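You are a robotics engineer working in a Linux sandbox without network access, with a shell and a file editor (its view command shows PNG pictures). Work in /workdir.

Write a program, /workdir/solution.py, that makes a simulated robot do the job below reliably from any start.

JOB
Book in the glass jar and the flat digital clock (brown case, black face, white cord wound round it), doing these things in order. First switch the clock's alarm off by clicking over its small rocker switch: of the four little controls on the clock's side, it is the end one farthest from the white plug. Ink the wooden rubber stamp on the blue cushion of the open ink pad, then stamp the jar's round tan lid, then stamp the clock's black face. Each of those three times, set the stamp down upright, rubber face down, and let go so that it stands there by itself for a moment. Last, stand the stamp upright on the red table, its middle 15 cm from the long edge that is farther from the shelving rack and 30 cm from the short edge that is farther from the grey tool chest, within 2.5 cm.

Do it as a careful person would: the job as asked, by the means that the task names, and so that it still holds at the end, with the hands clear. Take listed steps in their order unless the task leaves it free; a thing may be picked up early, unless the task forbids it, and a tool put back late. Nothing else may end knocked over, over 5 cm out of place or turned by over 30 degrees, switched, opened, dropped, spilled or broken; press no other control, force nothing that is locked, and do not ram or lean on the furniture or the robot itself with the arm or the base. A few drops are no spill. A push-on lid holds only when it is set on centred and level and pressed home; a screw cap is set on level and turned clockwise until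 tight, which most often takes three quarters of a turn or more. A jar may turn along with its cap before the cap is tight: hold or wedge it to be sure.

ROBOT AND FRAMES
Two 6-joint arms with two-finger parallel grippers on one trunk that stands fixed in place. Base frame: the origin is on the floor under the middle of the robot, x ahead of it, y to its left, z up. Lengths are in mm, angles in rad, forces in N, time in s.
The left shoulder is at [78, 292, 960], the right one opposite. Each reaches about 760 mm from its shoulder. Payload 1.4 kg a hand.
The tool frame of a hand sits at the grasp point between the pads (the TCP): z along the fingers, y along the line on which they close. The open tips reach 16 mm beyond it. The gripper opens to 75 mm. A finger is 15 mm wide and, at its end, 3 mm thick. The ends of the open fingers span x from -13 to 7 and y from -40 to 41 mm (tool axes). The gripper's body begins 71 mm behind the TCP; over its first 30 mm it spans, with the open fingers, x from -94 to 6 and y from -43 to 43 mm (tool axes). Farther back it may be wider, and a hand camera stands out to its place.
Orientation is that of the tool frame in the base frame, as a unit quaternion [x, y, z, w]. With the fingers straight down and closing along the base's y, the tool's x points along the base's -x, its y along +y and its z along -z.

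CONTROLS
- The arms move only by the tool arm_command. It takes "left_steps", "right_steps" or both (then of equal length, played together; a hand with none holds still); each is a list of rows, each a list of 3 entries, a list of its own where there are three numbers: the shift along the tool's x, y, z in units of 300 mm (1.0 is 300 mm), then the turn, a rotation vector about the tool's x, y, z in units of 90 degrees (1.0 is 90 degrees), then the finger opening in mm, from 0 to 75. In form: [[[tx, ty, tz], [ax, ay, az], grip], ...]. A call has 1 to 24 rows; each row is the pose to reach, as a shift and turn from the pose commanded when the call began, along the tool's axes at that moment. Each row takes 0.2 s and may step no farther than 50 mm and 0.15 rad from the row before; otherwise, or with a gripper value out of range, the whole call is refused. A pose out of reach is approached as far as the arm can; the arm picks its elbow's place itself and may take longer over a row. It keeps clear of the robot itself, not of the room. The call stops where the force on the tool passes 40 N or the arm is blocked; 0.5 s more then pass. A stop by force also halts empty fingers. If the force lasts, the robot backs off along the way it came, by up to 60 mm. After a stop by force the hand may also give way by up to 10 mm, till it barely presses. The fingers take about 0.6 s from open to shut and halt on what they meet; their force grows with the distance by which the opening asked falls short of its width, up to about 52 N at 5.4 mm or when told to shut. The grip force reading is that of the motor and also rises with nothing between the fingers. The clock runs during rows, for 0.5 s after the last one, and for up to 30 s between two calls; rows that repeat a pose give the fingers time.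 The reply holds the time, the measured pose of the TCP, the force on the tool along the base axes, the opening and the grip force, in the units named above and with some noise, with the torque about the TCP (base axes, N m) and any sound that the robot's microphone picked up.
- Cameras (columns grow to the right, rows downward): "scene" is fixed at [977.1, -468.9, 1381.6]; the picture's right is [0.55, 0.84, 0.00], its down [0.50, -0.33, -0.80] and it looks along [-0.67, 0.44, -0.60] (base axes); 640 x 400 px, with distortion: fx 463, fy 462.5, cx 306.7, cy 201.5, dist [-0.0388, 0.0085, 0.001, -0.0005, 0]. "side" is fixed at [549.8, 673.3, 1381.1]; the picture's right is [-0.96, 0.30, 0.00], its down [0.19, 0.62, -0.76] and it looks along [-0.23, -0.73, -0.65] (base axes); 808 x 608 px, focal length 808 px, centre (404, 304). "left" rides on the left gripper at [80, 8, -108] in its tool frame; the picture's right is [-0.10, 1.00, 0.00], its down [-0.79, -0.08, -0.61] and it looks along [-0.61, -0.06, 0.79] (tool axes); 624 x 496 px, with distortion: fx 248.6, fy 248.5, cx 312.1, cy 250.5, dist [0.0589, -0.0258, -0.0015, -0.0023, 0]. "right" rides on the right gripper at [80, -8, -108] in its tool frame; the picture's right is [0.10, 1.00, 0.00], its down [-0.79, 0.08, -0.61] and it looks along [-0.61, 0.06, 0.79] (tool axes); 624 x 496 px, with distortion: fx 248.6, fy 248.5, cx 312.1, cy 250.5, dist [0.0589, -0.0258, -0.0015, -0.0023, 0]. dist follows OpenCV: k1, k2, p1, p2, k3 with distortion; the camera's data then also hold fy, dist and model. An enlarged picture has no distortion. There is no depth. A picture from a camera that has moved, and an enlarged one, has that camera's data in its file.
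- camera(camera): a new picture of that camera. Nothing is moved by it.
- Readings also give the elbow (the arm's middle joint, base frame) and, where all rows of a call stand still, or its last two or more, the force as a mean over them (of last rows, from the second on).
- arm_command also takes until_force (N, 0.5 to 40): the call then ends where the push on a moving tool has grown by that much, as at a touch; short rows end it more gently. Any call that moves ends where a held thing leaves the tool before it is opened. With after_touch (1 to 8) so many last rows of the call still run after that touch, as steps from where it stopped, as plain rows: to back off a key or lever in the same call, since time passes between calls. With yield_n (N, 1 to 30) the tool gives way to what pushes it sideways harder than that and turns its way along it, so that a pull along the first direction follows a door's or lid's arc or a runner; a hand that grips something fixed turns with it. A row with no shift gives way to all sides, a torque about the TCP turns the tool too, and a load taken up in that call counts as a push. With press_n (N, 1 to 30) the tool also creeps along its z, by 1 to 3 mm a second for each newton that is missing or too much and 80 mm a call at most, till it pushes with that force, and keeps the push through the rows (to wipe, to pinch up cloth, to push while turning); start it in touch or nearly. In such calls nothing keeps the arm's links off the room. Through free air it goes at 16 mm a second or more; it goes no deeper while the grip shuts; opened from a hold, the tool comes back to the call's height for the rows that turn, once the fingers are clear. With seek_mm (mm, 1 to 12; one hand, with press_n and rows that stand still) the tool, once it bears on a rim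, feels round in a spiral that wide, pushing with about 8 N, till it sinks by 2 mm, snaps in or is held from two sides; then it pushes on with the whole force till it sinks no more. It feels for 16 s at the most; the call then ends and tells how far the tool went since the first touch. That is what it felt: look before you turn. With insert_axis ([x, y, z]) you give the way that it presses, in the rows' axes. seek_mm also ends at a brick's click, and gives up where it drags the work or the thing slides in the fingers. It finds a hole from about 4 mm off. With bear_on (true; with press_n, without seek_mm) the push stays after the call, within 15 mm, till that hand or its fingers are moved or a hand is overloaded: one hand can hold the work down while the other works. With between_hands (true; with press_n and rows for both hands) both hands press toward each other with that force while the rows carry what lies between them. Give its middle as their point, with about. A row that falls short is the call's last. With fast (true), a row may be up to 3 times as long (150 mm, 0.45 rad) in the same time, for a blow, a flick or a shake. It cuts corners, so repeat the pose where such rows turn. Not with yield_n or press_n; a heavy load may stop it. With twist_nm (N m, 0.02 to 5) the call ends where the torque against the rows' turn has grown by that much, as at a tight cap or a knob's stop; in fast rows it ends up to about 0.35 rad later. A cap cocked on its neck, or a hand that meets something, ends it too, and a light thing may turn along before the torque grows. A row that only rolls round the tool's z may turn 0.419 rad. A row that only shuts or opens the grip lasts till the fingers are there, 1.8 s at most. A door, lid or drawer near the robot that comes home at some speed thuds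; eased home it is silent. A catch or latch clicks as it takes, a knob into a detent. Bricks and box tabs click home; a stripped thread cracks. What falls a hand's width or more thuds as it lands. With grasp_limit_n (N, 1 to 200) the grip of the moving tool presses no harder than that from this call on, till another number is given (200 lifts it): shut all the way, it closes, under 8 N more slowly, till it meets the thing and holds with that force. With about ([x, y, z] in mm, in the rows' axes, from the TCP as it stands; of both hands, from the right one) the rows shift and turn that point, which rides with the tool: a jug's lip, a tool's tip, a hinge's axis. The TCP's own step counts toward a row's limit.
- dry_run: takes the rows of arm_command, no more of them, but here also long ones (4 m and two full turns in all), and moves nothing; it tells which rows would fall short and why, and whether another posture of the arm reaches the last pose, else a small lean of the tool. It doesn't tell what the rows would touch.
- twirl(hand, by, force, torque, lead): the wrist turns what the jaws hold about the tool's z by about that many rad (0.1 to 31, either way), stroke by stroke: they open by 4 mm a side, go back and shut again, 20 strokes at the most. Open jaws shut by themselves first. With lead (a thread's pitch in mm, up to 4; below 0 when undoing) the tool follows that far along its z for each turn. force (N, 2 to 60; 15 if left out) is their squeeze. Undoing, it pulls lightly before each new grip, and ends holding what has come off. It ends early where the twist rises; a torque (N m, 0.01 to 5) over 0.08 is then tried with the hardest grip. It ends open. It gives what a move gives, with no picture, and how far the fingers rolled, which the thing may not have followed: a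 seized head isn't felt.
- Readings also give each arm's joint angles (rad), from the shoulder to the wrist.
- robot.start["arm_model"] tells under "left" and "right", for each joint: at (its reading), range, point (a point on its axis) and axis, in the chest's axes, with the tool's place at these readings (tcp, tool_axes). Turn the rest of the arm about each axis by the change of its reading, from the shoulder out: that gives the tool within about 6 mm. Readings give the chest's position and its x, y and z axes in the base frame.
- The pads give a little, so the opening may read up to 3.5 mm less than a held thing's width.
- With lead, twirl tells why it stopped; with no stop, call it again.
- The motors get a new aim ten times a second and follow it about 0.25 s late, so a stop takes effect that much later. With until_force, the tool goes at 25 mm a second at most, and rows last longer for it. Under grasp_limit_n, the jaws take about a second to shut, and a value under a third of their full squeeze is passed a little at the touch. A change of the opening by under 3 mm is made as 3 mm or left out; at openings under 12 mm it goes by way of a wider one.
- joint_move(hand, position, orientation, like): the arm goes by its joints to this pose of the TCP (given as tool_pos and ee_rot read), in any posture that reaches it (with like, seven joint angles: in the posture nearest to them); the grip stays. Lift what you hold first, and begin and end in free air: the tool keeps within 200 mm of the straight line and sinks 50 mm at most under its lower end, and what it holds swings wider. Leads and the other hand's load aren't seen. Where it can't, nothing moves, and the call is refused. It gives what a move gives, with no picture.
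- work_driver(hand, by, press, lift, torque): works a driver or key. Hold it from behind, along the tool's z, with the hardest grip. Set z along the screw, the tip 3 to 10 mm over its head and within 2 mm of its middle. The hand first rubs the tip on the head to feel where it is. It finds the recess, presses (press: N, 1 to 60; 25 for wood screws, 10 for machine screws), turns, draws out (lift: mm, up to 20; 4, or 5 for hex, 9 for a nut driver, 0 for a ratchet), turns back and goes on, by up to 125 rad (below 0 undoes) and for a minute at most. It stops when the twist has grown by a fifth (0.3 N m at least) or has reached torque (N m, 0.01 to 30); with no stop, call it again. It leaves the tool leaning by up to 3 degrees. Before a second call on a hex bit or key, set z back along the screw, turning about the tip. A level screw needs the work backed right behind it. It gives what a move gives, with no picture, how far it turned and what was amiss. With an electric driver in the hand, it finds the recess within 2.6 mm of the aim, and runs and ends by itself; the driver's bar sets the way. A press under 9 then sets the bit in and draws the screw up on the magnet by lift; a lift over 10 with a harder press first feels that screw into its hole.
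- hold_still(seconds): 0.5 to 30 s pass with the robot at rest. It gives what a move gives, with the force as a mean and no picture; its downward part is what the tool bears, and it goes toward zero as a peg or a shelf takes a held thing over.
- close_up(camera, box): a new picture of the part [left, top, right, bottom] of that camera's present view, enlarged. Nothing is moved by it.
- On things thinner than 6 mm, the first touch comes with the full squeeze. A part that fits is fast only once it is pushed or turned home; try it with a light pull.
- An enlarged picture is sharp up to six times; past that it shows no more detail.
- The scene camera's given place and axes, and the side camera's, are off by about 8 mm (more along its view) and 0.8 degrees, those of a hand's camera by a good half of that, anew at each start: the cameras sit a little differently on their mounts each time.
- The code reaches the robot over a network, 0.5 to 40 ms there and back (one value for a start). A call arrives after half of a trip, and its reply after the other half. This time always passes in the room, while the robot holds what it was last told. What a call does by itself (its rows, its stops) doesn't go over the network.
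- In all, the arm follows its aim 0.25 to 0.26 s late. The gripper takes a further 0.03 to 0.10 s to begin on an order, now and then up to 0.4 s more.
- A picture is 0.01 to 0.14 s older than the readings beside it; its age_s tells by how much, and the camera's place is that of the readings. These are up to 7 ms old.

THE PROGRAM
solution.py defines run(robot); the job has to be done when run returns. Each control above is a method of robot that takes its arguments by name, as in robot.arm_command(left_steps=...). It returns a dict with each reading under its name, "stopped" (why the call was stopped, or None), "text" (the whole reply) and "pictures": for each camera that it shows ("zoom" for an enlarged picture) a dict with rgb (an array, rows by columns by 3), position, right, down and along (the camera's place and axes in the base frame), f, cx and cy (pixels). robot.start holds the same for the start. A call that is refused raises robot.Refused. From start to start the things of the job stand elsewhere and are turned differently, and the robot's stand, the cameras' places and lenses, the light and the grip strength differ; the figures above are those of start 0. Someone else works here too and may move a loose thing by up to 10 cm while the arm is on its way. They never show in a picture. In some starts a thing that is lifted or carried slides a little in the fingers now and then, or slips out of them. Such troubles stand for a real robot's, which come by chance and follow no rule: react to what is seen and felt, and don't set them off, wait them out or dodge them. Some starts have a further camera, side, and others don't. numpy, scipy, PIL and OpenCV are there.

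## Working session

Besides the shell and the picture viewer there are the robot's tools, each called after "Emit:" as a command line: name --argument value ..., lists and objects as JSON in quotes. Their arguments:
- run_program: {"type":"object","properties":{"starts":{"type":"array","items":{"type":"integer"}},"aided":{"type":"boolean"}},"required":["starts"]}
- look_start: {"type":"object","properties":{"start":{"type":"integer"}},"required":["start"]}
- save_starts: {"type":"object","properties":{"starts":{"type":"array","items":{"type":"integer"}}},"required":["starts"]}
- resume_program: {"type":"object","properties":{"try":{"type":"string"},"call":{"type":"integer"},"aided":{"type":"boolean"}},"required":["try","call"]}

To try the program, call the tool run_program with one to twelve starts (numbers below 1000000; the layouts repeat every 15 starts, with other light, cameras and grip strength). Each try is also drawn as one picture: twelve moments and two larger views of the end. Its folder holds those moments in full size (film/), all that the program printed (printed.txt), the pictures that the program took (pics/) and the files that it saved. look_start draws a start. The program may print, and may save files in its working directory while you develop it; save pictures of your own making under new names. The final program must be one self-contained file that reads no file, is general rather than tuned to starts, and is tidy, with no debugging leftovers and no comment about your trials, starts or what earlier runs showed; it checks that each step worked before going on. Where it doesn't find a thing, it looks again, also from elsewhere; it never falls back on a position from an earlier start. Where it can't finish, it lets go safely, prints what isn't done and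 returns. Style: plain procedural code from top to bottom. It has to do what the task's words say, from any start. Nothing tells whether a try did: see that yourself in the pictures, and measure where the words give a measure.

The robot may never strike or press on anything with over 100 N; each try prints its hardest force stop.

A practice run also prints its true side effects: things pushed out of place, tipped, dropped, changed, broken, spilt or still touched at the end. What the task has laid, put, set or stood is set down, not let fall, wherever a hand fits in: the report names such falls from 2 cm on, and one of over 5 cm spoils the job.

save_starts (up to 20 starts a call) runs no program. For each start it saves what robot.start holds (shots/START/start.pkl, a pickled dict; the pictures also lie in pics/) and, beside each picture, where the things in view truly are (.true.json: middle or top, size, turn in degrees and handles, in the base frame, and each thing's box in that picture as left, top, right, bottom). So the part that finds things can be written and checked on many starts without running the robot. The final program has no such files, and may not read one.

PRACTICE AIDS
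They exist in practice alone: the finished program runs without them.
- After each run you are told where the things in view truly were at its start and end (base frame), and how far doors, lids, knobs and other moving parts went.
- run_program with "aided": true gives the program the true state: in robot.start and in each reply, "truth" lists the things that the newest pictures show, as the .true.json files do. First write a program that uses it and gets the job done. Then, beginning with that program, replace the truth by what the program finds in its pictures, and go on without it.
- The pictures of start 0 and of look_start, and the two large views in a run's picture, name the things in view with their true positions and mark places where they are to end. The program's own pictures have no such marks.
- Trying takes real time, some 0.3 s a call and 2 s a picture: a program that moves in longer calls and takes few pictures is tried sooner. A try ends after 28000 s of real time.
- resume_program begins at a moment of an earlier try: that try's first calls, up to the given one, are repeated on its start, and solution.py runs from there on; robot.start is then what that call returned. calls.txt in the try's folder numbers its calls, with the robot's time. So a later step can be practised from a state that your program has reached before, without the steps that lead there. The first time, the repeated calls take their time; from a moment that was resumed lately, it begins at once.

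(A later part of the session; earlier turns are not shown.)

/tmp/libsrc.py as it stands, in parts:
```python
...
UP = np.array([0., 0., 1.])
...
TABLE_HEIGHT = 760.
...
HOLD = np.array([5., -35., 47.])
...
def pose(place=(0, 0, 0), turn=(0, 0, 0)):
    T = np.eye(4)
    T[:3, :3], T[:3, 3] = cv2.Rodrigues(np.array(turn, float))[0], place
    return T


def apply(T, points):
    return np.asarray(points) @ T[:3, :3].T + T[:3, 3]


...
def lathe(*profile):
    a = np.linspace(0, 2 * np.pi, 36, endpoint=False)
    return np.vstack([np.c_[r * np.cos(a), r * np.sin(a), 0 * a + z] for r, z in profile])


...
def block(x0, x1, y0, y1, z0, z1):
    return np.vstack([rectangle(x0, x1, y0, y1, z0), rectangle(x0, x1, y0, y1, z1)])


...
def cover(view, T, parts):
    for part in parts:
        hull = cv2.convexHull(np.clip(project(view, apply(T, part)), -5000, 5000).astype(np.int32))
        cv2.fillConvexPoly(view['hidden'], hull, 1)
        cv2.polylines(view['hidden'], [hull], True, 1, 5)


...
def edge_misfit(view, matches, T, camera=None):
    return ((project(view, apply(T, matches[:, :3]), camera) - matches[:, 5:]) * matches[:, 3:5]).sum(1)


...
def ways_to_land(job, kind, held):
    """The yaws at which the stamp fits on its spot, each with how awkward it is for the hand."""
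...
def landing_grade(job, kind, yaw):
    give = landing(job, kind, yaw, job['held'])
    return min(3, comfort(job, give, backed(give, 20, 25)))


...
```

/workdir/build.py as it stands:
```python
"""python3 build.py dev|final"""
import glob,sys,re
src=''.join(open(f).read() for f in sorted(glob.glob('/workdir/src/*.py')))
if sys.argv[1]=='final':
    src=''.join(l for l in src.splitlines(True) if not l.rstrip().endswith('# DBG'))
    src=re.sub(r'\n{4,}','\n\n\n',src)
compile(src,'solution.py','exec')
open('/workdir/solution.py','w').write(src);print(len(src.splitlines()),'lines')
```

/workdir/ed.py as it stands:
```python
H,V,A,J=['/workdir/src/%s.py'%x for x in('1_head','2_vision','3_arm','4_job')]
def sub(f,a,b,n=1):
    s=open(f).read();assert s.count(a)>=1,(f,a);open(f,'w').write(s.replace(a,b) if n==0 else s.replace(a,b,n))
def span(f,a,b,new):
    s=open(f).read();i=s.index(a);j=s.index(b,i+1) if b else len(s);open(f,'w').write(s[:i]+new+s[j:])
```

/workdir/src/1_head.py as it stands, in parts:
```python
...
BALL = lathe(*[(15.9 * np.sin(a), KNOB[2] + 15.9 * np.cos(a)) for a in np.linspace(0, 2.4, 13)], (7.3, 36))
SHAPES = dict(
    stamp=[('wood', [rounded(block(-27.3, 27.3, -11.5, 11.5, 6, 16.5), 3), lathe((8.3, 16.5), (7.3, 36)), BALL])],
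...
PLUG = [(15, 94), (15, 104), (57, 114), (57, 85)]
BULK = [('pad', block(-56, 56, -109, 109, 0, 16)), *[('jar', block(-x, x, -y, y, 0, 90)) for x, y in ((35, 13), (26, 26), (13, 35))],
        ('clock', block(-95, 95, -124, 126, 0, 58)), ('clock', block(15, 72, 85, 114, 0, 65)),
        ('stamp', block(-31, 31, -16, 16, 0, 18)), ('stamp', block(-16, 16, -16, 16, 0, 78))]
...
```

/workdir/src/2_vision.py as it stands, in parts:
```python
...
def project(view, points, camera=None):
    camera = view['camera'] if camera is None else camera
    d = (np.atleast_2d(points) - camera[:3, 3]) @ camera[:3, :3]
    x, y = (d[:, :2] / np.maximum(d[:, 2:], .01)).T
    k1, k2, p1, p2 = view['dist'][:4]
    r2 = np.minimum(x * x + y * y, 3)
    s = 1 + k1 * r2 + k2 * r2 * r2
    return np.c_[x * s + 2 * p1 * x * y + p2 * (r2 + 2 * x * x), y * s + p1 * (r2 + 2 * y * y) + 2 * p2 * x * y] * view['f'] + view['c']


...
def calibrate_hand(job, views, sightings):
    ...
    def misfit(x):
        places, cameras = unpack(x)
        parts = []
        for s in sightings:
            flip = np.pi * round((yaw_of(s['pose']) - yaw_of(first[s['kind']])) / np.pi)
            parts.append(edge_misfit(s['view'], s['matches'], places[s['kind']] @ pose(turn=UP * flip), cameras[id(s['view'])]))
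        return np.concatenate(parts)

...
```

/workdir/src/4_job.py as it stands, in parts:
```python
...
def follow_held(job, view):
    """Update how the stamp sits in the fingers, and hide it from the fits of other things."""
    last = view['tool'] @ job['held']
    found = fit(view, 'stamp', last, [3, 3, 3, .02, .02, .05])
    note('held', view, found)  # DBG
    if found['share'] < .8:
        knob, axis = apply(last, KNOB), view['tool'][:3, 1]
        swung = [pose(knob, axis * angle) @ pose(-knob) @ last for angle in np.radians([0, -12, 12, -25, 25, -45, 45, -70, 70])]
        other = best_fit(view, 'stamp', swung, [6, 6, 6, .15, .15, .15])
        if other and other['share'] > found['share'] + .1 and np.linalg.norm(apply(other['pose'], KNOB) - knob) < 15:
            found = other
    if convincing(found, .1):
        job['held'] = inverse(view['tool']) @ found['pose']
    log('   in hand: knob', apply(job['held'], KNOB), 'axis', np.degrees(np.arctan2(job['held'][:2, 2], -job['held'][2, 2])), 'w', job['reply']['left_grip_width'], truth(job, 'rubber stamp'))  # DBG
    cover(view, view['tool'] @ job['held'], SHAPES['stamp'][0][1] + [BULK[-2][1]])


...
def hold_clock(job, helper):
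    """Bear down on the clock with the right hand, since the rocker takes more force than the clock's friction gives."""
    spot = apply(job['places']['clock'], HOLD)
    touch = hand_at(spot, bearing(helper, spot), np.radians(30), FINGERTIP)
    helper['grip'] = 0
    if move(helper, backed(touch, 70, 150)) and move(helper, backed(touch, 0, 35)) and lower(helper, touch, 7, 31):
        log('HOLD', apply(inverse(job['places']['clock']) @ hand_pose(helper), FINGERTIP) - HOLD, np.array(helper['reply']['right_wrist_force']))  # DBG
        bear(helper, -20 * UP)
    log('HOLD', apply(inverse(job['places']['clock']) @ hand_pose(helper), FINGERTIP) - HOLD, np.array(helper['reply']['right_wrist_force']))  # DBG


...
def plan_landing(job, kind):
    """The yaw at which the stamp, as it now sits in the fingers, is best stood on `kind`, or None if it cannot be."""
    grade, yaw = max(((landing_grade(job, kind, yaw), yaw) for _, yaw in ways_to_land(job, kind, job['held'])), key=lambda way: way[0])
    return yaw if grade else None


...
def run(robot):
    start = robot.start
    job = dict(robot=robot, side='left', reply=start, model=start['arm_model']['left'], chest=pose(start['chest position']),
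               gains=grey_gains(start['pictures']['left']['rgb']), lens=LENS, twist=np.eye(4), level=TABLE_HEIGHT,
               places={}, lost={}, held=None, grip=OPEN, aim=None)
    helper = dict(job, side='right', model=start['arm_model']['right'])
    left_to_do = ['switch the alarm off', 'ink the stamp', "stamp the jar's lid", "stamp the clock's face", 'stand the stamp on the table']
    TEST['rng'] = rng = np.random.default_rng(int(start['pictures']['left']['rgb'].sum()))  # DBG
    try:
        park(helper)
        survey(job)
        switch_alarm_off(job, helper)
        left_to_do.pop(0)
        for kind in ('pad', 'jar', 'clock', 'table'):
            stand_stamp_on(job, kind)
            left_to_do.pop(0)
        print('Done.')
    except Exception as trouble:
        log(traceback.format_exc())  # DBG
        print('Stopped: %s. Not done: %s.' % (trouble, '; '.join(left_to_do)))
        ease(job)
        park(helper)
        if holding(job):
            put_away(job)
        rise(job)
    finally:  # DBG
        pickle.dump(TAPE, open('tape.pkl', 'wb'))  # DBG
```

```bash
cd /workdir && python3 - <<'EOF'
from ed import *
sub(J,"""    last = view['tool'] @ job['held']
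""","""    last = view['tool'] @ job['held']
    cover(view, last, [CROWN])    # it lies in shade, so its edge misleads
""")
sub(J,"other['share'] > found['share'] + .1 and","other['share'] > found['share'] + .2 and")
sub(V,"SHAPES = dict(","CROWN = lathe((15, 64), (10, 80))\nSHAPES = dict(")
sub(J,"    spot = apply(job['places']['clock'], HOLD)\n","    spot = np.r_[apply(job['places']['clock'], HOLD)[:2], TABLE_HEIGHT + HOLD[2]]\n")
sub(V,"""            parts.append(edge_misfit(s['view'], s['matches'], places[s['kind']] @ pose(turn=UP * flip), cameras[id(s['view'])]))
""","""            parts.append(edge_misfit(s['view'], s['matches'], places[s['kind']] @ pose(turn=UP * flip), cameras[id(s['view'])]))
""")
sub(V,"BULK = [('pad', block(-56, 56, -109, 109, 0, 16)), *[(","BULK = [('pad', block(-56, 56, -109, 109, 0, 16)),\n        *[(")
sub(V,"""    return np.c_[x * s + 2 * p1 * x * y + p2 * (r2 + 2 * x * x), y * s + p1 * (r2 + 2 * y * y) + 2 * p2 * x * y] * view['f'] + view['c']
""","""    bent = np.c_[x * s + 2 * p1 * x * y + p2 * (r2 + 2 * x * x), y * s + p1 * (r2 + 2 * y * y) + 2 * p2 * x * y]
    return bent * view['f'] + view['c']
""")
sub(J,"""    grade, yaw = max(((landing_grade(job, kind, yaw), yaw) for _, yaw in ways_to_land(job, kind, job['held'])), key=lambda way: way[0])
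""","""    ways = [(landing_grade(job, kind, yaw), yaw) for _, yaw in ways_to_land(job, kind, job['held'])]
    grade, yaw = max(ways, key=lambda way: way[0])
""")
sub(J,"""    left_to_do = ['switch the alarm off', 'ink the stamp', "stamp the jar's lid", "stamp the clock's face", 'stand the stamp on the table']
""","""    left_to_do = ['switch the alarm off', 'ink the stamp', "stamp the jar's lid", "stamp the clock's face",
                  'stand the stamp on the table']
""")
EOF
python3 build.py dev
```

```text
1174 linesTraceback (most recent call last):
  File "<stdin>", line 7, in <module>
  File "/workdir/ed.py", line 3, in sub
    s=open(f).read();assert s.count(a)>=1,(f,a);open(f,'w').write(s.replace(a,b) if n==0 else s.replace(a,b,n))
                            ^^^^^^^^^^^^^
AssertionError: ('/workdir/src/2_vision.py', 'SHAPES = dict(')
```

Emit:
run_program --starts '[108,117,114,113,123,127]' --aided true

```text
start 108: the program crashed; ended at 129 s after 65 calls; force stops 0; side effects: stamp is still touched; picture: runs/025_start108/film.png
truly, at the start (base frame, mm): alarm switch middle [505.0, -136.0, 786.0], turned to 12.0 degrees (shut -12.0, open 12.0); rubber stamp middle [530.0, 106.0, 799.0], turned -135.0 degrees; ink pad top [425.0, 18.0, 774.0], turned -138.0 degrees; lid middle [643.0, 134.0, 837.0], turned -135.0 degrees; digital clock middle [621.0, -196.0, 785.0], turned -135.0 degrees; red table top [1150.0, 351.0, 760.0], turned -135.0 degrees; ink pad middle [449.0, -9.0, 768.0], turned -138.0 degrees; alarm set button middle [528.0, -113.0, 786.0], slid to -0.0 (shut 0.0, open 2.0); minute button middle [548.0, -94.0, 786.0], slid to -0.0 (shut 0.0, open 2.0); frosted glass jar middle [643.0, 134.0, 797.0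], turned -135.0 degrees; hour button middle [572.0, -70.0, 786.0], slid to -0.0 (shut 0.0, open 2.0); clock plug middle [579.0, -97.0, 814.0], turned -42.0 degrees
truly, at the end (base frame, mm): alarm switch middle [505.0, -135.0, 786.0], turned to -12.0 degrees (shut -12.0, open 12.0); rubber stamp middle [420.0, 223.0, 868.0], turned -109.0 degrees; ink pad top [425.0, 18.0, 774.0], turned -138.0 degrees; lid middle [643.0, 134.0, 837.0], turned -135.0 degrees; digital clock middle [621.0, -196.0, 785.0], turned -135.0 degrees; red table top [1150.0, 351.0, 760.0], turned -135.0 degrees; ink pad middle [449.0, -9.0, 768.0], turned -138.0 degrees; frosted glass jar middle [643.0, 134.0, 797.0], turned -135.0 degrees; hour button middle [572.0, -70.0, 786.0], slid to -0.0 (shut 0.0, open 2.0); number 5 strip outlet middle [694.0, 29.0, 789.0], slid to -0.0 (shut 0.0, open 0.0); number 6 strip outlet middle [652.0, -29.0, 789.0], slid to -0.0 (shut 0.0, open 0.0); minute button middle [548.0, -94.0, 786.0], slid to -0.0 (shut 0.0, open 2.0); number 4 strip outlet middle [737.0, 86.0, 789.0], slid to -0.0 (shut 0.0, open 0.0); clock plug middle [579.0, -97.0, 814.0], turned -42.0 degrees; alarm set button middle [528.0, -114.0, 786.0], slid to -0.0 (shut 0.0, open 2.0); power strip middle [719.0, 14.0, 779.0], turned -127.0 degrees
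truly, parts that move: alarm switch turns from -12 (shut) to 12 (open) degrees: 12 at the start, -12 to 12 on the way, -12 at the end; alarm set button slides from 0 (shut) to 2 (open) mm: -0 at the start, -0 to -0 on the way, -0 at the end; minute button slides from 0 (shut) to 2 (open) mm: -0 at the start, -0 to -0 on the way, -0 at the end; hour button slides from 0 (shut) to 2 (open) mm: -0 at the start, -0 to -0 on the way, -0 at the end; number 6 strip outlet slides from 0 (shut) to 0 (open) mm: -0 at the start, -0 to -0 on the way, -0 at the end; number 5 strip outlet slides from 0 (shut) to 0 (open) mm: -0 at the start, -0 to -0 on the way, -0 at the end; number 3 strip outlet slides from 0 (shut) to 0 (open) mm: -0 at the start, -0 to -0 on the way, -0 at the end; number 4 strip outlet slides from 0 (shut) to 0 (open) mm: -0 at the start, -0 to -0 on the way, -0 at the end
Stopped: name 'CROWN' is not defined. Not done: ink the stamp; stamp the jar's lid; stamp the clock's face; stand the stamp on the table.
Traceback (most recent call last):
  File "solution.py", line 1162, in run
    stand_stamp_on(job, kind)
    ~~~~~~~~~~~~~~^^^^^^^^^^^
  File "solution.py", line 1137, in stand_stamp_on
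    if not (holding(job) or pick_up(job, kind)):
                            ~~~~~~~^^^^^^^^^^^
  File "solution.py", line 1037, in pick_up
    look(job)
    ~~~~^^^^^
  File "solution.py", line 729, in look
    follow_held(job, view)
    ~~~~~~~~~~~^^^^^^^^^^^
  File "solution.py", line 740, in follow_held
    cover(view, last, [CROWN])    # it lies in shade, so its edge misleads
                       ^^^^^
NameError: name 'CROWN' is not defined

During handling of the above exception, another exception occurred:

Traceback (most recent call last):
  File "solution.py", line 1171, in run
    put_away(job)
    ~~~~~~~~^^^^^
  File "solution.py", line 1113, in put_away
    if (yaw is not None and set_down(job, 'aside', yaw)) or not holding(job):
                            ~~~~~~~~^^^^^^^^^^^^^^^^^^^
  File "solution.py", line 1061, in set_down
    if not (travel(job, within_reach(job, peek(give()))) and all_well() and landing_grade(job, kind, yaw)
                                                             ~~~~~~~~^^
  File "solution.py", line 1055, in all_well
    view = look(job)
  File "solution.py", line 729, in look
    follow_held(job, view)
    ~~~~~~~~~~~^^^^^^^^^^^
  File "solution.py", line 740, in follow_held
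    cover(view, last, [CROWN])    # it lies in shade, so its edge misleads
                       ^^^^^
NameError: name 'CROWN' is not defined

start 117: the program crashed; ended at 135 s after 68 calls; force stops 0; side effects: stamp is still touched; picture: runs/025_start117/film.png
truly, at the start (base frame, mm): alarm switch middle [469.0, -100.0, 786.0], turned to 12.0 degrees (shut -12.0, open 12.0); rubber stamp middle [495.0, 142.0, 799.0], turned -135.0 degrees; ink pad top [373.0, 109.0, 774.0], turned -161.0 degrees; lid middle [608.0, 170.0, 837.0], turned -135.0 degrees; digital clock middle [586.0, -161.0, 785.0], turned -135.0 degrees; red table top [1115.0, 386.0, 760.0], turned -135.0 degrees; ink pad middle [385.0, 75.0, 768.0], turned -161.0 degrees; minute button middle [513.0, -58.0, 786.0], slid to -0.0 (shut 0.0, open 2.0); alarm set button middle [493.0, -78.0, 786.0], slid to -0.0 (shut 0.0, open 2.0); clock plug middle [544.0, -62.0, 814.0], turned -42.0 degrees; frosted glass jar middle [608.0, 170.0, 797.0], turned -135.0 degrees; number 6 strip outlet middle [616.0, 7.0, 789.0], slid to -0.0 (shut 0.0, open 0.0); number 5 strip outlet middle [659.0, 64.0, 789.0], slid to -0.0 (shut 0.0, open 0.0); clock cord middle [562.0, -140.0, 792.0]
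truly, at the end (base frame, mm): alarm switch middle [470.0, -100.0, 786.0], turned to -12.0 degrees (shut -12.0, open 12.0); rubber stamp middle [428.0, 299.0, 865.0], turned -131.0 degrees; ink pad top [373.0, 109.0, 774.0], turned -161.0 degrees; lid middle [608.0, 170.0, 837.0], turned -135.0 degrees; digital clock middle [586.0, -161.0, 785.0], turned -135.0 degrees; red table top [1115.0, 386.0, 760.0], turned -135.0 degrees; frosted glass jar middle [608.0, 170.0, 797.0], turned -135.0 degrees; ink pad middle [385.0, 75.0, 768.0], turned -161.0 degrees; number 4 strip outlet middle [702.0, 121.0, 789.0], slid to -0.0 (shut 0.0, open 0.0); number 5 strip outlet middle [659.0, 64.0, 789.0], slid to -0.0 (shut 0.0, open 0.0); number 6 strip outlet middle [616.0, 7.0, 789.0], slid to -0.0 (shut 0.0, open 0.0); hour button middle [537.0, -35.0, 786.0], slid to -0.0 (shut 0.0, open 2.0); power strip switch middle [744.0, 130.0, 800.0], turned to -12.0 degrees (shut -12.0, open 12.0); power strip middle [684.0, 49.0, 779.0], turned -127.0 degrees; minute button middle [513.0, -59.0, 786.0], slid to -0.0 (shut 0.0, open 2.0); clock plug middle [544.0, -62.0, 814.0], turned -42.0 degrees
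truly, parts that move: alarm switch turns from -12 (shut) to 12 (open) degrees: 12 at the start, -12 to 12 on the way, -12 at the end; minute button slides from 0 (shut) to 2 (open) mm: -0 at the start, -0 to -0 on the way, -0 at the end; alarm set button slides from 0 (shut) to 2 (open) mm: -0 at the start, -0 to -0 on the way, -0 at the end; number 6 strip outlet slides from 0 (shut) to 0 (open) mm: -0 at the start, -0 to -0 on the way, -0 at the end; number 5 strip outlet slides from 0 (shut) to 0 (open) mm: -0 at the start, -0 to -0 on the way, -0 at the end; number 3 strip outlet slides from 0 (shut) to 0 (open) mm: -0 at the start, -0 to -0 on the way, -0 at the end; hour button slides from 0 (shut) to 2 (open) mm: -0 at the start, -0 to -0 on the way, -0 at the end; number 4 strip outlet slides from 0 (shut) to 0 (open) mm: -0 at the start, -0 to -0 on the way, -0 at the end
Stopped: name 'CROWN' is not defined. Not done: ink the stamp; stamp the jar's lid; stamp the clock's face; stand the stamp on the table.
Traceback (most recent call last):
  File "solution.py", line 1162, in run
    stand_stamp_on(job, kind)
    ~~~~~~~~~~~~~~^^^^^^^^^^^
  File "solution.py", line 1137, in stand_stamp_on
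    if not (holding(job) or pick_up(job, kind)):
                            ~~~~~~~^^^^^^^^^^^
  File "solution.py", line 1037, in pick_up
    look(job)
    ~~~~^^^^^
  File "solution.py", line 729, in look
    follow_held(job, view)
    ~~~~~~~~~~~^^^^^^^^^^^
  File "solution.py", line 740, in follow_held
    cover(view, last, [CROWN])    # it lies in shade, so its edge misleads
                       ^^^^^
NameError: name 'CROWN' is not defined

During handling of the above exception, another exception occurred:

Traceback (most recent call last):
  File "solution.py", line 1171, in run
    put_away(job)
    ~~~~~~~~^^^^^
  File "solution.py", line 1113, in put_away
    if (yaw is not None and set_down(job, 'aside', yaw)) or not holding(job):
                            ~~~~~~~~^^^^^^^^^^^^^^^^^^^
  File "solution.py", line 1061, in set_down
    if not (travel(job, within_reach(job, peek(give()))) and all_well() and landing_grade(job, kind, yaw)
                                                             ~~~~~~~~^^
  File "solution.py", line 1055, in all_well
    view = look(job)
  File "solution.py", line 729, in look
    follow_held(job, view)
    ~~~~~~~~~~~^^^^^^^^^^^
  File "solution.py", line 740, in follow_held
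    cover(view, last, [CROWN])    # it lies in shade, so its edge misleads
                       ^^^^^
NameError: name 'CROWN' is not defined

start 114: the program crashed; ended at 142 s after 78 calls; force stops 0; side effects: stamp is still touched; picture: runs/025_start114/film.png
truly, at the start (base frame, mm): alarm switch middle [434.0, -65.0, 786.0], turned to 12.0 degrees (shut -12.0, open 12.0); rubber stamp middle [460.0, 177.0, 799.0], turned -135.0 degrees; ink pad top [353.0, 213.0, 774.0], turned 103.0 degrees; lid middle [573.0, 205.0, 837.0], turned -135.0 degrees; digital clock middle [551.0, -126.0, 785.0], turned -135.0 degrees; red table top [1079.0, 421.0, 760.0], turned -135.0 degrees; ink pad middle [318.0, 205.0, 768.0], turned 103.0 degrees; frosted glass jar middle [573.0, 205.0, 797.0], turned -135.0 degrees; minute button middle [477.0, -23.0, 786.0], slid to -0.0 (shut 0.0, open 2.0); hour button middle [502.0, 1.0, 786.0], slid to -0.0 (shut 0.0, open 2.0); alarm set button middle [457.0, -43.0, 786.0], slid to -0.0 (shut 0.0, open 2.0); clock plug middle [509.0, -27.0, 814.0], turned -42.0 degrees; number 6 strip outlet middle [581.0, 42.0, 789.0], slid to -0.0 (shut 0.0, open 0.0); number 5 strip outlet middle [624.0, 99.0, 789.0], slid to -0.0 (shut 0.0, open 0.0); clock cord middle [527.0, -105.0, 792.0]; upright masking tape strip middle [686.0, -284.0, 862.0], turned -132.0 degrees
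truly, at the end (base frame, mm): alarm switch middle [434.0, -65.0, 786.0], turned to -12.0 degrees (shut -12.0, open 12.0); rubber stamp middle [378.0, 101.0, 855.0], turned -119.0 degrees; ink pad top [353.0, 213.0, 774.0], turned 103.0 degrees; lid middle [573.0, 205.0, 837.0], turned -135.0 degrees; digital clock middle [551.0, -126.0, 785.0], turned -135.0 degrees; red table top [1079.0, 421.0, 760.0], turned -135.0 degrees; ink pad middle [318.0, 205.0, 768.0], turned 103.0 degrees; minute button middle [477.0, -23.0, 786.0], slid to -0.0 (shut 0.0, open 2.0); hour button middle [502.0, 1.0, 786.0], slid to -0.0 (shut 0.0, open 2.0); alarm set button middle [457.0, -43.0, 786.0], slid to -0.0 (shut 0.0, open 2.0); clock plug middle [509.0, -27.0, 814.0], turned -42.0 degrees; number 6 strip outlet middle [581.0, 42.0, 789.0], slid to -0.0 (shut 0.0, open 0.0); frosted glass jar middle [573.0, 205.0, 797.0], turned -135.0 degrees; number 5 strip outlet middle [624.0, 99.0, 789.0], slid to -0.0 (shut 0.0, open 0.0); clock cord middle [527.0, -105.0, 792.0]; number 3 strip outlet middle [627.0, 7.0, 789.0], slid to -0.0 (shut 0.0, open 0.0)
truly, parts that move: alarm switch turns from -12 (shut) to 12 (open) degrees: 12 at the start, -12 to 12 on the way, -12 at the end; minute button slides from 0 (shut) to 2 (open) mm: -0 at the start, -0 to -0 on the way, -0 at the end; hour button slides from 0 (shut) to 2 (open) mm: -0 at the start, -0 to -0 on the way, -0 at the end; alarm set button slides from 0 (shut) to 2 (open) mm: -0 at the start, -0 to -0 on the way, -0 at the end; number 6 strip outlet slides from 0 (shut) to 0 (open) mm: -0 at the start, -0 to -0 on the way, -0 at the end; number 5 strip outlet slides from 0 (shut) to 0 (open) mm: -0 at the start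, -0 to -0 on the way, -0 at the end; number 3 strip outlet slides from 0 (shut) to 0 (open) mm: -0 at the start, -0 to -0 on the way, -0 at the end; number 4 strip outlet slides from 0 (shut) to 0 (open) mm: -0 at the start, -0 to -0 on the way, -0 at the end
Stopped: name 'CROWN' is not defined. Not done: ink the stamp; stamp the jar's lid; stamp the clock's face; stand the stamp on the table.
Traceback (most recent call last):
  File "solution.py", line 1162, in run
    stand_stamp_on(job, kind)
    ~~~~~~~~~~~~~~^^^^^^^^^^^
  File "solution.py", line 1137, in stand_stamp_on
    if not (holding(job) or pick_up(job, kind)):
                            ~~~~~~~^^^^^^^^^^^
  File "solution.py", line 1037, in pick_up
    look(job)
    ~~~~^^^^^
  File "solution.py", line 729, in look
    follow_held(job, view)
    ~~~~~~~~~~~^^^^^^^^^^^
  File "solution.py", line 740, in follow_held
    cover(view, last, [CROWN])    # it lies in shade, so its edge misleads
                       ^^^^^
NameError: name 'CROWN' is not defined

During handling of the above exception, another exception occurred:

Traceback (most recent call last):
  File "solution.py", line 1171, in run
    put_away(job)
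    ~~~~~~~~^^^^^
  File "solution.py", line 1113, in put_away
    if (yaw is not None and set_down(job, 'aside', yaw)) or not holding(job):
                            ~~~~~~~~^^^^^^^^^^^^^^^^^^^
  File "solution.py", line 1061, in set_down
    if not (travel(job, within_reach(job, peek(give()))) and all_well() and landing_grade(job, kind, yaw)
                                                             ~~~~~~~~^^
  File "solution.py", line 1055, in all_well
    view = look(job)
  File "solution.py", line 729, in look
    follow_held(job, view)
    ~~~~~~~~~~~^^^^^^^^^^^
  File "solution.py", line 740, in follow_held
    cover(view, last, [CROWN])    # it lies in shade, so its edge misleads
                       ^^^^^
NameError: name 'CROWN' is not defined

start 113: the program crashed; ended at 123 s after 66 calls; force stops 0; side effects: stamp is still touched; picture: runs/025_start113/film.png
truly, at the start (base frame, mm): alarm switch middle [399.0, -100.0, 786.0], turned to 12.0 degrees (shut -12.0, open 12.0); rubber stamp middle [424.0, 141.0, 799.0], turned -135.0 degrees; ink pad top [321.0, 56.0, 774.0], turned 58.0 degrees; lid middle [537.0, 170.0, 837.0], turned -135.0 degrees; digital clock middle [515.0, -161.0, 785.0], turned -135.0 degrees; red table top [1044.0, 386.0, 760.0], turned -135.0 degrees; ink pad middle [290.0, 75.0, 768.0], turned 58.0 degrees; frosted glass jar middle [537.0, 170.0, 797.0], turned -135.0 degrees; hour button middle [466.0, -35.0, 786.0], slid to -0.0 (shut 0.0, open 2.0); clock plug middle [473.0, -62.0, 814.0], turned -42.0 degrees; minute button middle [442.0, -59.0, 786.0], slid to -0.0 (shut 0.0, open 2.0); alarm set button middle [422.0, -78.0, 786.0], slid to -0.0 (shut 0.0, open 2.0); number 6 strip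 outlet middle [546.0, 7.0, 789.0], slid to -0.0 (shut 0.0, open 0.0); number 5 strip outlet middle [588.0, 64.0, 789.0], slid to -0.0 (shut 0.0, open 0.0); number 4 strip outlet middle [631.0, 121.0, 789.0], slid to -0.0 (shut 0.0, open 0.0); power strip middle [613.0, 49.0, 779.0], turned -127.0 degrees
truly, at the end (base frame, mm): alarm switch middle [399.0, -100.0, 786.0], turned to -12.0 degrees (shut -12.0, open 12.0); rubber stamp middle [365.0, 191.0, 865.0], turned -110.0 degrees; ink pad top [321.0, 56.0, 774.0], turned 58.0 degrees; lid middle [537.0, 170.0, 837.0], turned -135.0 degrees; digital clock middle [515.0, -161.0, 785.0], turned -135.0 degrees; red table top [1044.0, 386.0, 760.0], turned -135.0 degrees; ink pad middle [290.0, 75.0, 768.0], turned 58.0 degrees; frosted glass jar middle [537.0, 170.0, 797.0], turned -135.0 degrees; hour button middle [466.0, -35.0, 786.0], slid to -0.0 (shut 0.0, open 2.0); number 5 strip outlet middle [588.0, 64.0, 789.0], slid to -0.0 (shut 0.0, open 0.0); number 6 strip outlet middle [546.0, 7.0, 789.0], slid to -0.0 (shut 0.0, open 0.0); minute button middle [442.0, -59.0, 786.0], slid to -0.0 (shut 0.0, open 2.0); clock plug middle [473.0, -62.0, 814.0], turned -42.0 degrees; number 4 strip outlet middle [631.0, 121.0, 789.0], slid to -0.0 (shut 0.0, open 0.0); alarm set button middle [422.0, -78.0, 786.0], slid to -0.0 (shut 0.0, open 2.0); power strip middle [613.0, 49.0, 779.0], turned -127.0 degrees
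truly, parts that move: alarm switch turns from -12 (shut) to 12 (open) degrees: 12 at the start, -12 to 12 on the way, -12 at the end; hour button slides from 0 (shut) to 2 (open) mm: -0 at the start, -0 to -0 on the way, -0 at the end; minute button slides from 0 (shut) to 2 (open) mm: -0 at the start, -0 to -0 on the way, -0 at the end; alarm set button slides from 0 (shut) to 2 (open) mm: -0 at the start, -0 to -0 on the way, -0 at the end; number 6 strip outlet slides from 0 (shut) to 0 (open) mm: -0 at the start, -0 to -0 on the way, -0 at the end; number 5 strip outlet slides from 0 (shut) to 0 (open) mm: -0 at the start, -0 to -0 on the way, -0 at the end; number 4 strip outlet slides from 0 (shut) to 0 (open) mm: -0 at the start, -0 to -0 on the way, -0 at the end; number 3 strip outlet slides from 0 (shut) to 0 (open) mm: -0 at the start, -0 to -0 on the way, -0 at the end
Stopped: name 'CROWN' is not defined. Not done: ink the stamp; stamp the jar's lid; stamp the clock's face; stand the stamp on the table.
Traceback (most recent call last):
  File "solution.py", line 1162, in run
    stand_stamp_on(job, kind)
    ~~~~~~~~~~~~~~^^^^^^^^^^^
  File "solution.py", line 1137, in stand_stamp_on
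    if not (holding(job) or pick_up(job, kind)):
                            ~~~~~~~^^^^^^^^^^^
  File "solution.py", line 1037, in pick_up
    look(job)
    ~~~~^^^^^
  File "solution.py", line 729, in look
    follow_held(job, view)
    ~~~~~~~~~~~^^^^^^^^^^^
  File "solution.py", line 740, in follow_held
    cover(view, last, [CROWN])    # it lies in shade, so its edge misleads
                       ^^^^^
NameError: name 'CROWN' is not defined

During handling of the above exception, another exception occurred:

Traceback (most recent call last):
  File "solution.py", line 1171, in run
    put_away(job)
    ~~~~~~~~^^^^^
  File "solution.py", line 1113, in put_away
    if (yaw is not None and set_down(job, 'aside', yaw)) or not holding(job):
                            ~~~~~~~~^^^^^^^^^^^^^^^^^^^
  File "solution.py", line 1061, in set_down
    if not (travel(job, within_reach(job, peek(give()))) and all_well() and landing_grade(job, kind, yaw)
                                                             ~~~~~~~~^^
  File "solution.py", line 1055, in all_well
    view = look(job)
  File "solution.py", line 729, in look
    follow_held(job, view)
    ~~~~~~~~~~~^^^^^^^^^^^
  File "solution.py", line 740, in follow_held
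    cover(view, last, [CROWN])    # it lies in shade, so its edge misleads
                       ^^^^^
NameError: name 'CROWN' is not defined

start 123: the program crashed; ended at 140 s after 71 calls; force stops 0; side effects: stamp is still touched; picture: runs/025_start123/film.png
truly, at the start (base frame, mm): alarm switch middle [505.0, -136.0, 786.0], turned to 12.0 degrees (shut -12.0, open 12.0); rubber stamp middle [530.0, 106.0, 799.0], turned -135.0 degrees; ink pad top [425.0, 18.0, 774.0], turned -138.0 degrees; lid middle [643.0, 134.0, 837.0], turned -135.0 degrees; digital clock middle [621.0, -196.0, 785.0], turned -135.0 degrees; ink pad middle [449.0, -9.0, 768.0], turned -138.0 degrees; alarm set button middle [528.0, -113.0, 786.0], slid to -0.0 (shut 0.0, open 2.0); minute button middle [548.0, -94.0, 786.0], slid to -0.0 (shut 0.0, open 2.0); clock plug middle [579.0, -97.0, 814.0], turned -42.0 degrees; clock cord middle [597.0, -176.0, 792.0]; frosted glass jar middle [643.0, 134.0, 797.0], turned -135.0 degrees; number 6 strip outlet middle [652.0, -29.0, 789.0], slid to -0.0 (shut 0.0, open 0.0)
truly, at the end (base frame, mm): alarm switch middle [505.0, -136.0, 786.0], turned to -12.0 degrees (shut -12.0, open 12.0); rubber stamp middle [419.0, 228.0, 865.0], turned -108.0 degrees; ink pad top [425.0, 18.0, 774.0], turned -138.0 degrees; lid middle [643.0, 134.0, 837.0], turned -135.0 degrees; digital clock middle [622.0, -196.0, 785.0], turned -135.0 degrees; red table top [1150.0, 351.0, 760.0], turned -135.0 degrees; ink pad middle [449.0, -9.0, 768.0], turned -138.0 degrees; frosted glass jar middle [643.0, 134.0, 797.0], turned -135.0 degrees; hour button middle [572.0, -70.0, 786.0], slid to -0.0 (shut 0.0, open 2.0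); number 5 strip outlet middle [694.0, 29.0, 789.0], slid to -0.0 (shut 0.0, open 0.0); number 6 strip outlet middle [652.0, -29.0, 789.0], slid to -0.0 (shut 0.0, open 0.0); minute button middle [548.0, -94.0, 786.0], slid to -0.0 (shut 0.0, open 2.0); number 4 strip outlet middle [737.0, 86.0, 789.0], slid to -0.0 (shut 0.0, open 0.0); clock plug middle [579.0, -97.0, 814.0], turned -42.0 degrees; alarm set button middle [528.0, -114.0, 786.0], slid to -0.0 (shut 0.0, open 2.0); power strip middle [719.0, 14.0, 779.0], turned -127.0 degrees
truly, parts that move: alarm switch turns from -12 (shut) to 12 (open) degrees: 12 at the start, -12 to 12 on the way, -12 at the end; alarm set button slides from 0 (shut) to 2 (open) mm: -0 at the start, -0 to -0 on the way, -0 at the end; minute button slides from 0 (shut) to 2 (open) mm: -0 at the start, -0 to -0 on the way, -0 at the end; number 6 strip outlet slides from 0 (shut) to 0 (open) mm: -0 at the start, -0 to -0 on the way, -0 at the end; number 5 strip outlet slides from 0 (shut) to 0 (open) mm: -0 at the start, -0 to -0 on the way, -0 at the end; number 3 strip outlet slides from 0 (shut) to 0 (open) mm: -0 at the start, -0 to -0 on the way, -0 at the end; number 4 strip outlet slides from 0 (shut) to 0 (open) mm: -0 at the start, -0 to -0 on the way, -0 at the end; hour button slides from 0 (shut) to 2 (open) mm: -0 at the start, -0 to -0 on the way, -0 at the end
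Stopped: name 'CROWN' is not defined. Not done: ink the stamp; stamp the jar's lid; stamp the clock's face; stand the stamp on the table.
Traceback (most recent call last):
  File "solution.py", line 1162, in run
    stand_stamp_on(job, kind)
    ~~~~~~~~~~~~~~^^^^^^^^^^^
  File "solution.py", line 1137, in stand_stamp_on
    if not (holding(job) or pick_up(job, kind)):
                            ~~~~~~~^^^^^^^^^^^
  File "solution.py", line 1037, in pick_up
    look(job)
    ~~~~^^^^^
  File "solution.py", line 729, in look
    follow_held(job, view)
    ~~~~~~~~~~~^^^^^^^^^^^
  File "solution.py", line 740, in follow_held
    cover(view, last, [CROWN])    # it lies in shade, so its edge misleads
                       ^^^^^
NameError: name 'CROWN' is not defined

During handling of the above exception, another exception occurred:

Traceback (most recent call last):
  File "solution.py", line 1171, in run
    put_away(job)
    ~~~~~~~~^^^^^
  File "solution.py", line 1113, in put_away
    if (yaw is not None and set_down(job, 'aside', yaw)) or not holding(job):
                            ~~~~~~~~^^^^^^^^^^^^^^^^^^^
  File "solution.py", line 1061, in set_down
    if not (travel(job, within_reach(job, peek(give()))) and all_well() and landing_grade(job, kind, yaw)
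                                                             ~~~~~~~~^^
  File "solution.py", line 1055, in all_well
    view = look(job)
  File "solution.py", line 729, in look
    follow_held(job, view)
    ~~~~~~~~~~~^^^^^^^^^^^
  File "solution.py", line 740, in follow_held
    cover(view, last, [CROWN])    # it lies in shade, so its edge misleads
                       ^^^^^
NameError: name 'CROWN' is not defined

start 127: the program crashed; ended at 148 s after 76 calls; force stops 0; side effects: stamp is still touched; picture: runs/025_start127/film.png
truly, at the start (base frame, mm): alarm switch middle [505.0, -65.0, 786.0], turned to 12.0 degrees (shut -12.0, open 12.0); rubber stamp middle [530.0, 177.0, 799.0], turned -135.0 degrees; ink pad top [485.0, 90.0, 774.0], turned 122.0 degrees; lid middle [643.0, 205.0, 837.0], turned -135.0 degrees; digital clock middle [621.0, -126.0, 785.0], turned -135.0 degrees; red table top [1150.0, 421.0, 760.0], turned -135.0 degrees; ink pad middle [454.0, 71.0, 768.0], turned 122.0 degrees; frosted glass jar middle [643.0, 205.0, 797.0], turned -135.0 degrees; alarm set button middle [528.0, -43.0, 786.0], slid to -0.0 (shut 0.0, open 2.0); clock plug middle [579.0, -27.0, 814.0], turned -42.0 degrees
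truly, at the end (base frame, mm): alarm switch middle [505.0, -65.0, 786.0], turned to -12.0 degrees (shut -12.0, open 12.0); rubber stamp middle [396.0, 259.0, 859.0], turned -168.0 degrees; ink pad top [485.0, 90.0, 774.0], turned 122.0 degrees; lid middle [643.0, 205.0, 837.0], turned -135.0 degrees; digital clock middle [621.0, -126.0, 785.0], turned -135.0 degrees; red table top [1150.0, 421.0, 760.0], turned -135.0 degrees; ink pad middle [454.0, 71.0, 768.0], turned 122.0 degrees; frosted glass jar middle [643.0, 205.0, 797.0], turned -135.0 degrees; hour button middle [572.0, 1.0, 786.0], slid to -0.0 (shut 0.0, open 2.0); minute button middle [548.0, -23.0, 786.0], slid to -0.0 (shut 0.0, open 2.0); alarm set button middle [528.0, -43.0, 786.0], slid to -0.0 (shut 0.0, open 2.0); clock plug middle [579.0, -27.0, 814.0], turned -42.0 degrees; number 6 strip outlet middle [652.0, 42.0, 789.0], slid to -0.0 (shut 0.0, open 0.0); number 5 strip outlet middle [694.0, 99.0, 789.0], slid to -0.0 (shut 0.0, open 0.0); number 4 strip outlet middle [737.0, 157.0, 789.0], slid to -0.0 (shut 0.0, open 0.0); power strip middle [719.0, 84.0, 779.0], turned -127.0 degrees
truly, parts that move: alarm switch turns from -12 (shut) to 12 (open) degrees: 12 at the start, -12 to 12 on the way, -12 at the end; alarm set button slides from 0 (shut) to 2 (open) mm: -0 at the start, -0 to -0 on the way, -0 at the end; number 6 strip outlet slides from 0 (shut) to 0 (open) mm: -0 at the start, -0 to -0 on the way, -0 at the end; number 5 strip outlet slides from 0 (shut) to 0 (open) mm: -0 at the start, -0 to -0 on the way, -0 at the end; number 3 strip outlet slides from 0 (shut) to 0 (open) mm: -0 at the start, -0 to -0 on the way, -0 at the end; number 2 strip outlet slides from 0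 (shut) to 0 (open) mm: -0 at the start, -0 to -0 on the way, -0 at the end; minute button slides from 0 (shut) to 2 (open) mm: -0 at the start, -0 to -0 on the way, -0 at the end; hour button slides from 0 (shut) to 2 (open) mm: -0 at the start, -0 to -0 on the way, -0 at the end
Stopped: name 'CROWN' is not defined. Not done: ink the stamp; stamp the jar's lid; stamp the clock's face; stand the stamp on the table.
Traceback (most recent call last):
  File "solution.py", line 1162, in run
    stand_stamp_on(job, kind)
    ~~~~~~~~~~~~~~^^^^^^^^^^^
  File "solution.py", line 1137, in stand_stamp_on
    if not (holding(job) or pick_up(job, kind)):
                            ~~~~~~~^^^^^^^^^^^
  File "solution.py", line 1037, in pick_up
    look(job)
    ~~~~^^^^^
  File "solution.py", line 729, in look
    follow_held(job, view)
    ~~~~~~~~~~~^^^^^^^^^^^
  File "solution.py", line 740, in follow_held
    cover(view, last, [CROWN])    # it lies in shade, so its edge misleads
                       ^^^^^
NameError: name 'CROWN' is not defined

During handling of the above exception, another exception occurred:

Traceback (most recent call last):
  File "solution.py", line 1171, in run
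    put_away(job)
    ~~~~~~~~^^^^^
  File "solution.py", line 1113, in put_away
    if (yaw is not None and set_down(job, 'aside', yaw)) or not holding(job):
                            ~~~~~~~~^^^^^^^^^^^^^^^^^^^
  File "solution.py", line 1061, in set_down
    if not (travel(job, within_reach(job, peek(give()))) and all_well() and landing_grade(job, kind, yaw)
                                                             ~~~~~~~~^^
  File "solution.py", line 1055, in all_well
    view = look(job)
  File "solution.py", line 729, in look
    follow_held(job, view)
    ~~~~~~~~~~~^^^^^^^^^^^
  File "solution.py", line 740, in follow_held
    cover(view, last, [CROWN])    # it lies in shade, so its edge misleads
                       ^^^^^
NameError: name 'CROWN' is not defined
```

```bash
cd /workdir; grep -n "SHAPES = \|BULK = \|CROWN\|spot = apply" src/*.py; wc -l src/*.py; awk 'length>130 {print FILENAME": "FNR": "length}' src/*.py; cat ed.py; cat build.py
```

```text
src/1_head.py:137:SHAPES = dict(
src/1_head.py:154:BULK = [('pad', block(-56, 56, -109, 109, 0, 16)), *[('jar', block(-x, x, -y, y, 0, 90)) for x, y in ((35, 13), (26, 26), (13, 35))],
src/4_job.py:27:    cover(view, last, [CROWN])    # it lies in shade, so its edge misleads
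src/4_job.py:143:    spot = apply(job['places']['clock'], HOLD)
  161 src/1_head.py
  329 src/2_vision.py
  223 src/3_arm.py
  461 src/4_job.py
 1174 total
src/1_head.py: 40: 170
src/1_head.py: 53: 187
src/1_head.py: 154: 133
src/2_vision.py: 72: 136
src/2_vision.py: 327: 147
src/3_arm.py: 101: 148
src/3_arm.py: 125: 371
src/3_arm.py: 173: 179
src/4_job.py: 14: 200
src/4_job.py: 38: 198
src/4_job.py: 147: 152
src/4_job.py: 149: 148
src/4_job.py: 269: 204
src/4_job.py: 283: 135
src/4_job.py: 373: 194
src/4_job.py: 390: 133
src/4_job.py: 441: 139
H,V,A,J=['/workdir/src/%s.py'%x for x in('1_head','2_vision','3_arm','4_job')]
def sub(f,a,b,n=1):
    s=open(f).read();assert s.count(a)>=1,(f,a);open(f,'w').write(s.replace(a,b) if n==0 else s.replace(a,b,n))
def span(f,a,b,new):
    s=open(f).read();i=s.index(a);j=s.index(b,i+1) if b else len(s);open(f,'w').write(s[:i]+new+s[j:])
"""python3 build.py dev|final"""
import glob,sys,re
src=''.join(open(f).read() for f in sorted(glob.glob('/workdir/src/*.py')))
if sys.argv[1]=='final':
    src=''.join(l for l in src.splitlines(True) if not l.rstrip().endswith('# DBG'))
    src=re.sub(r'\n{4,}','\n\n\n',src)
compile(src,'solution.py','exec')
open('/workdir/solution.py','w').write(src);print(len(src.splitlines()),'lines')
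```

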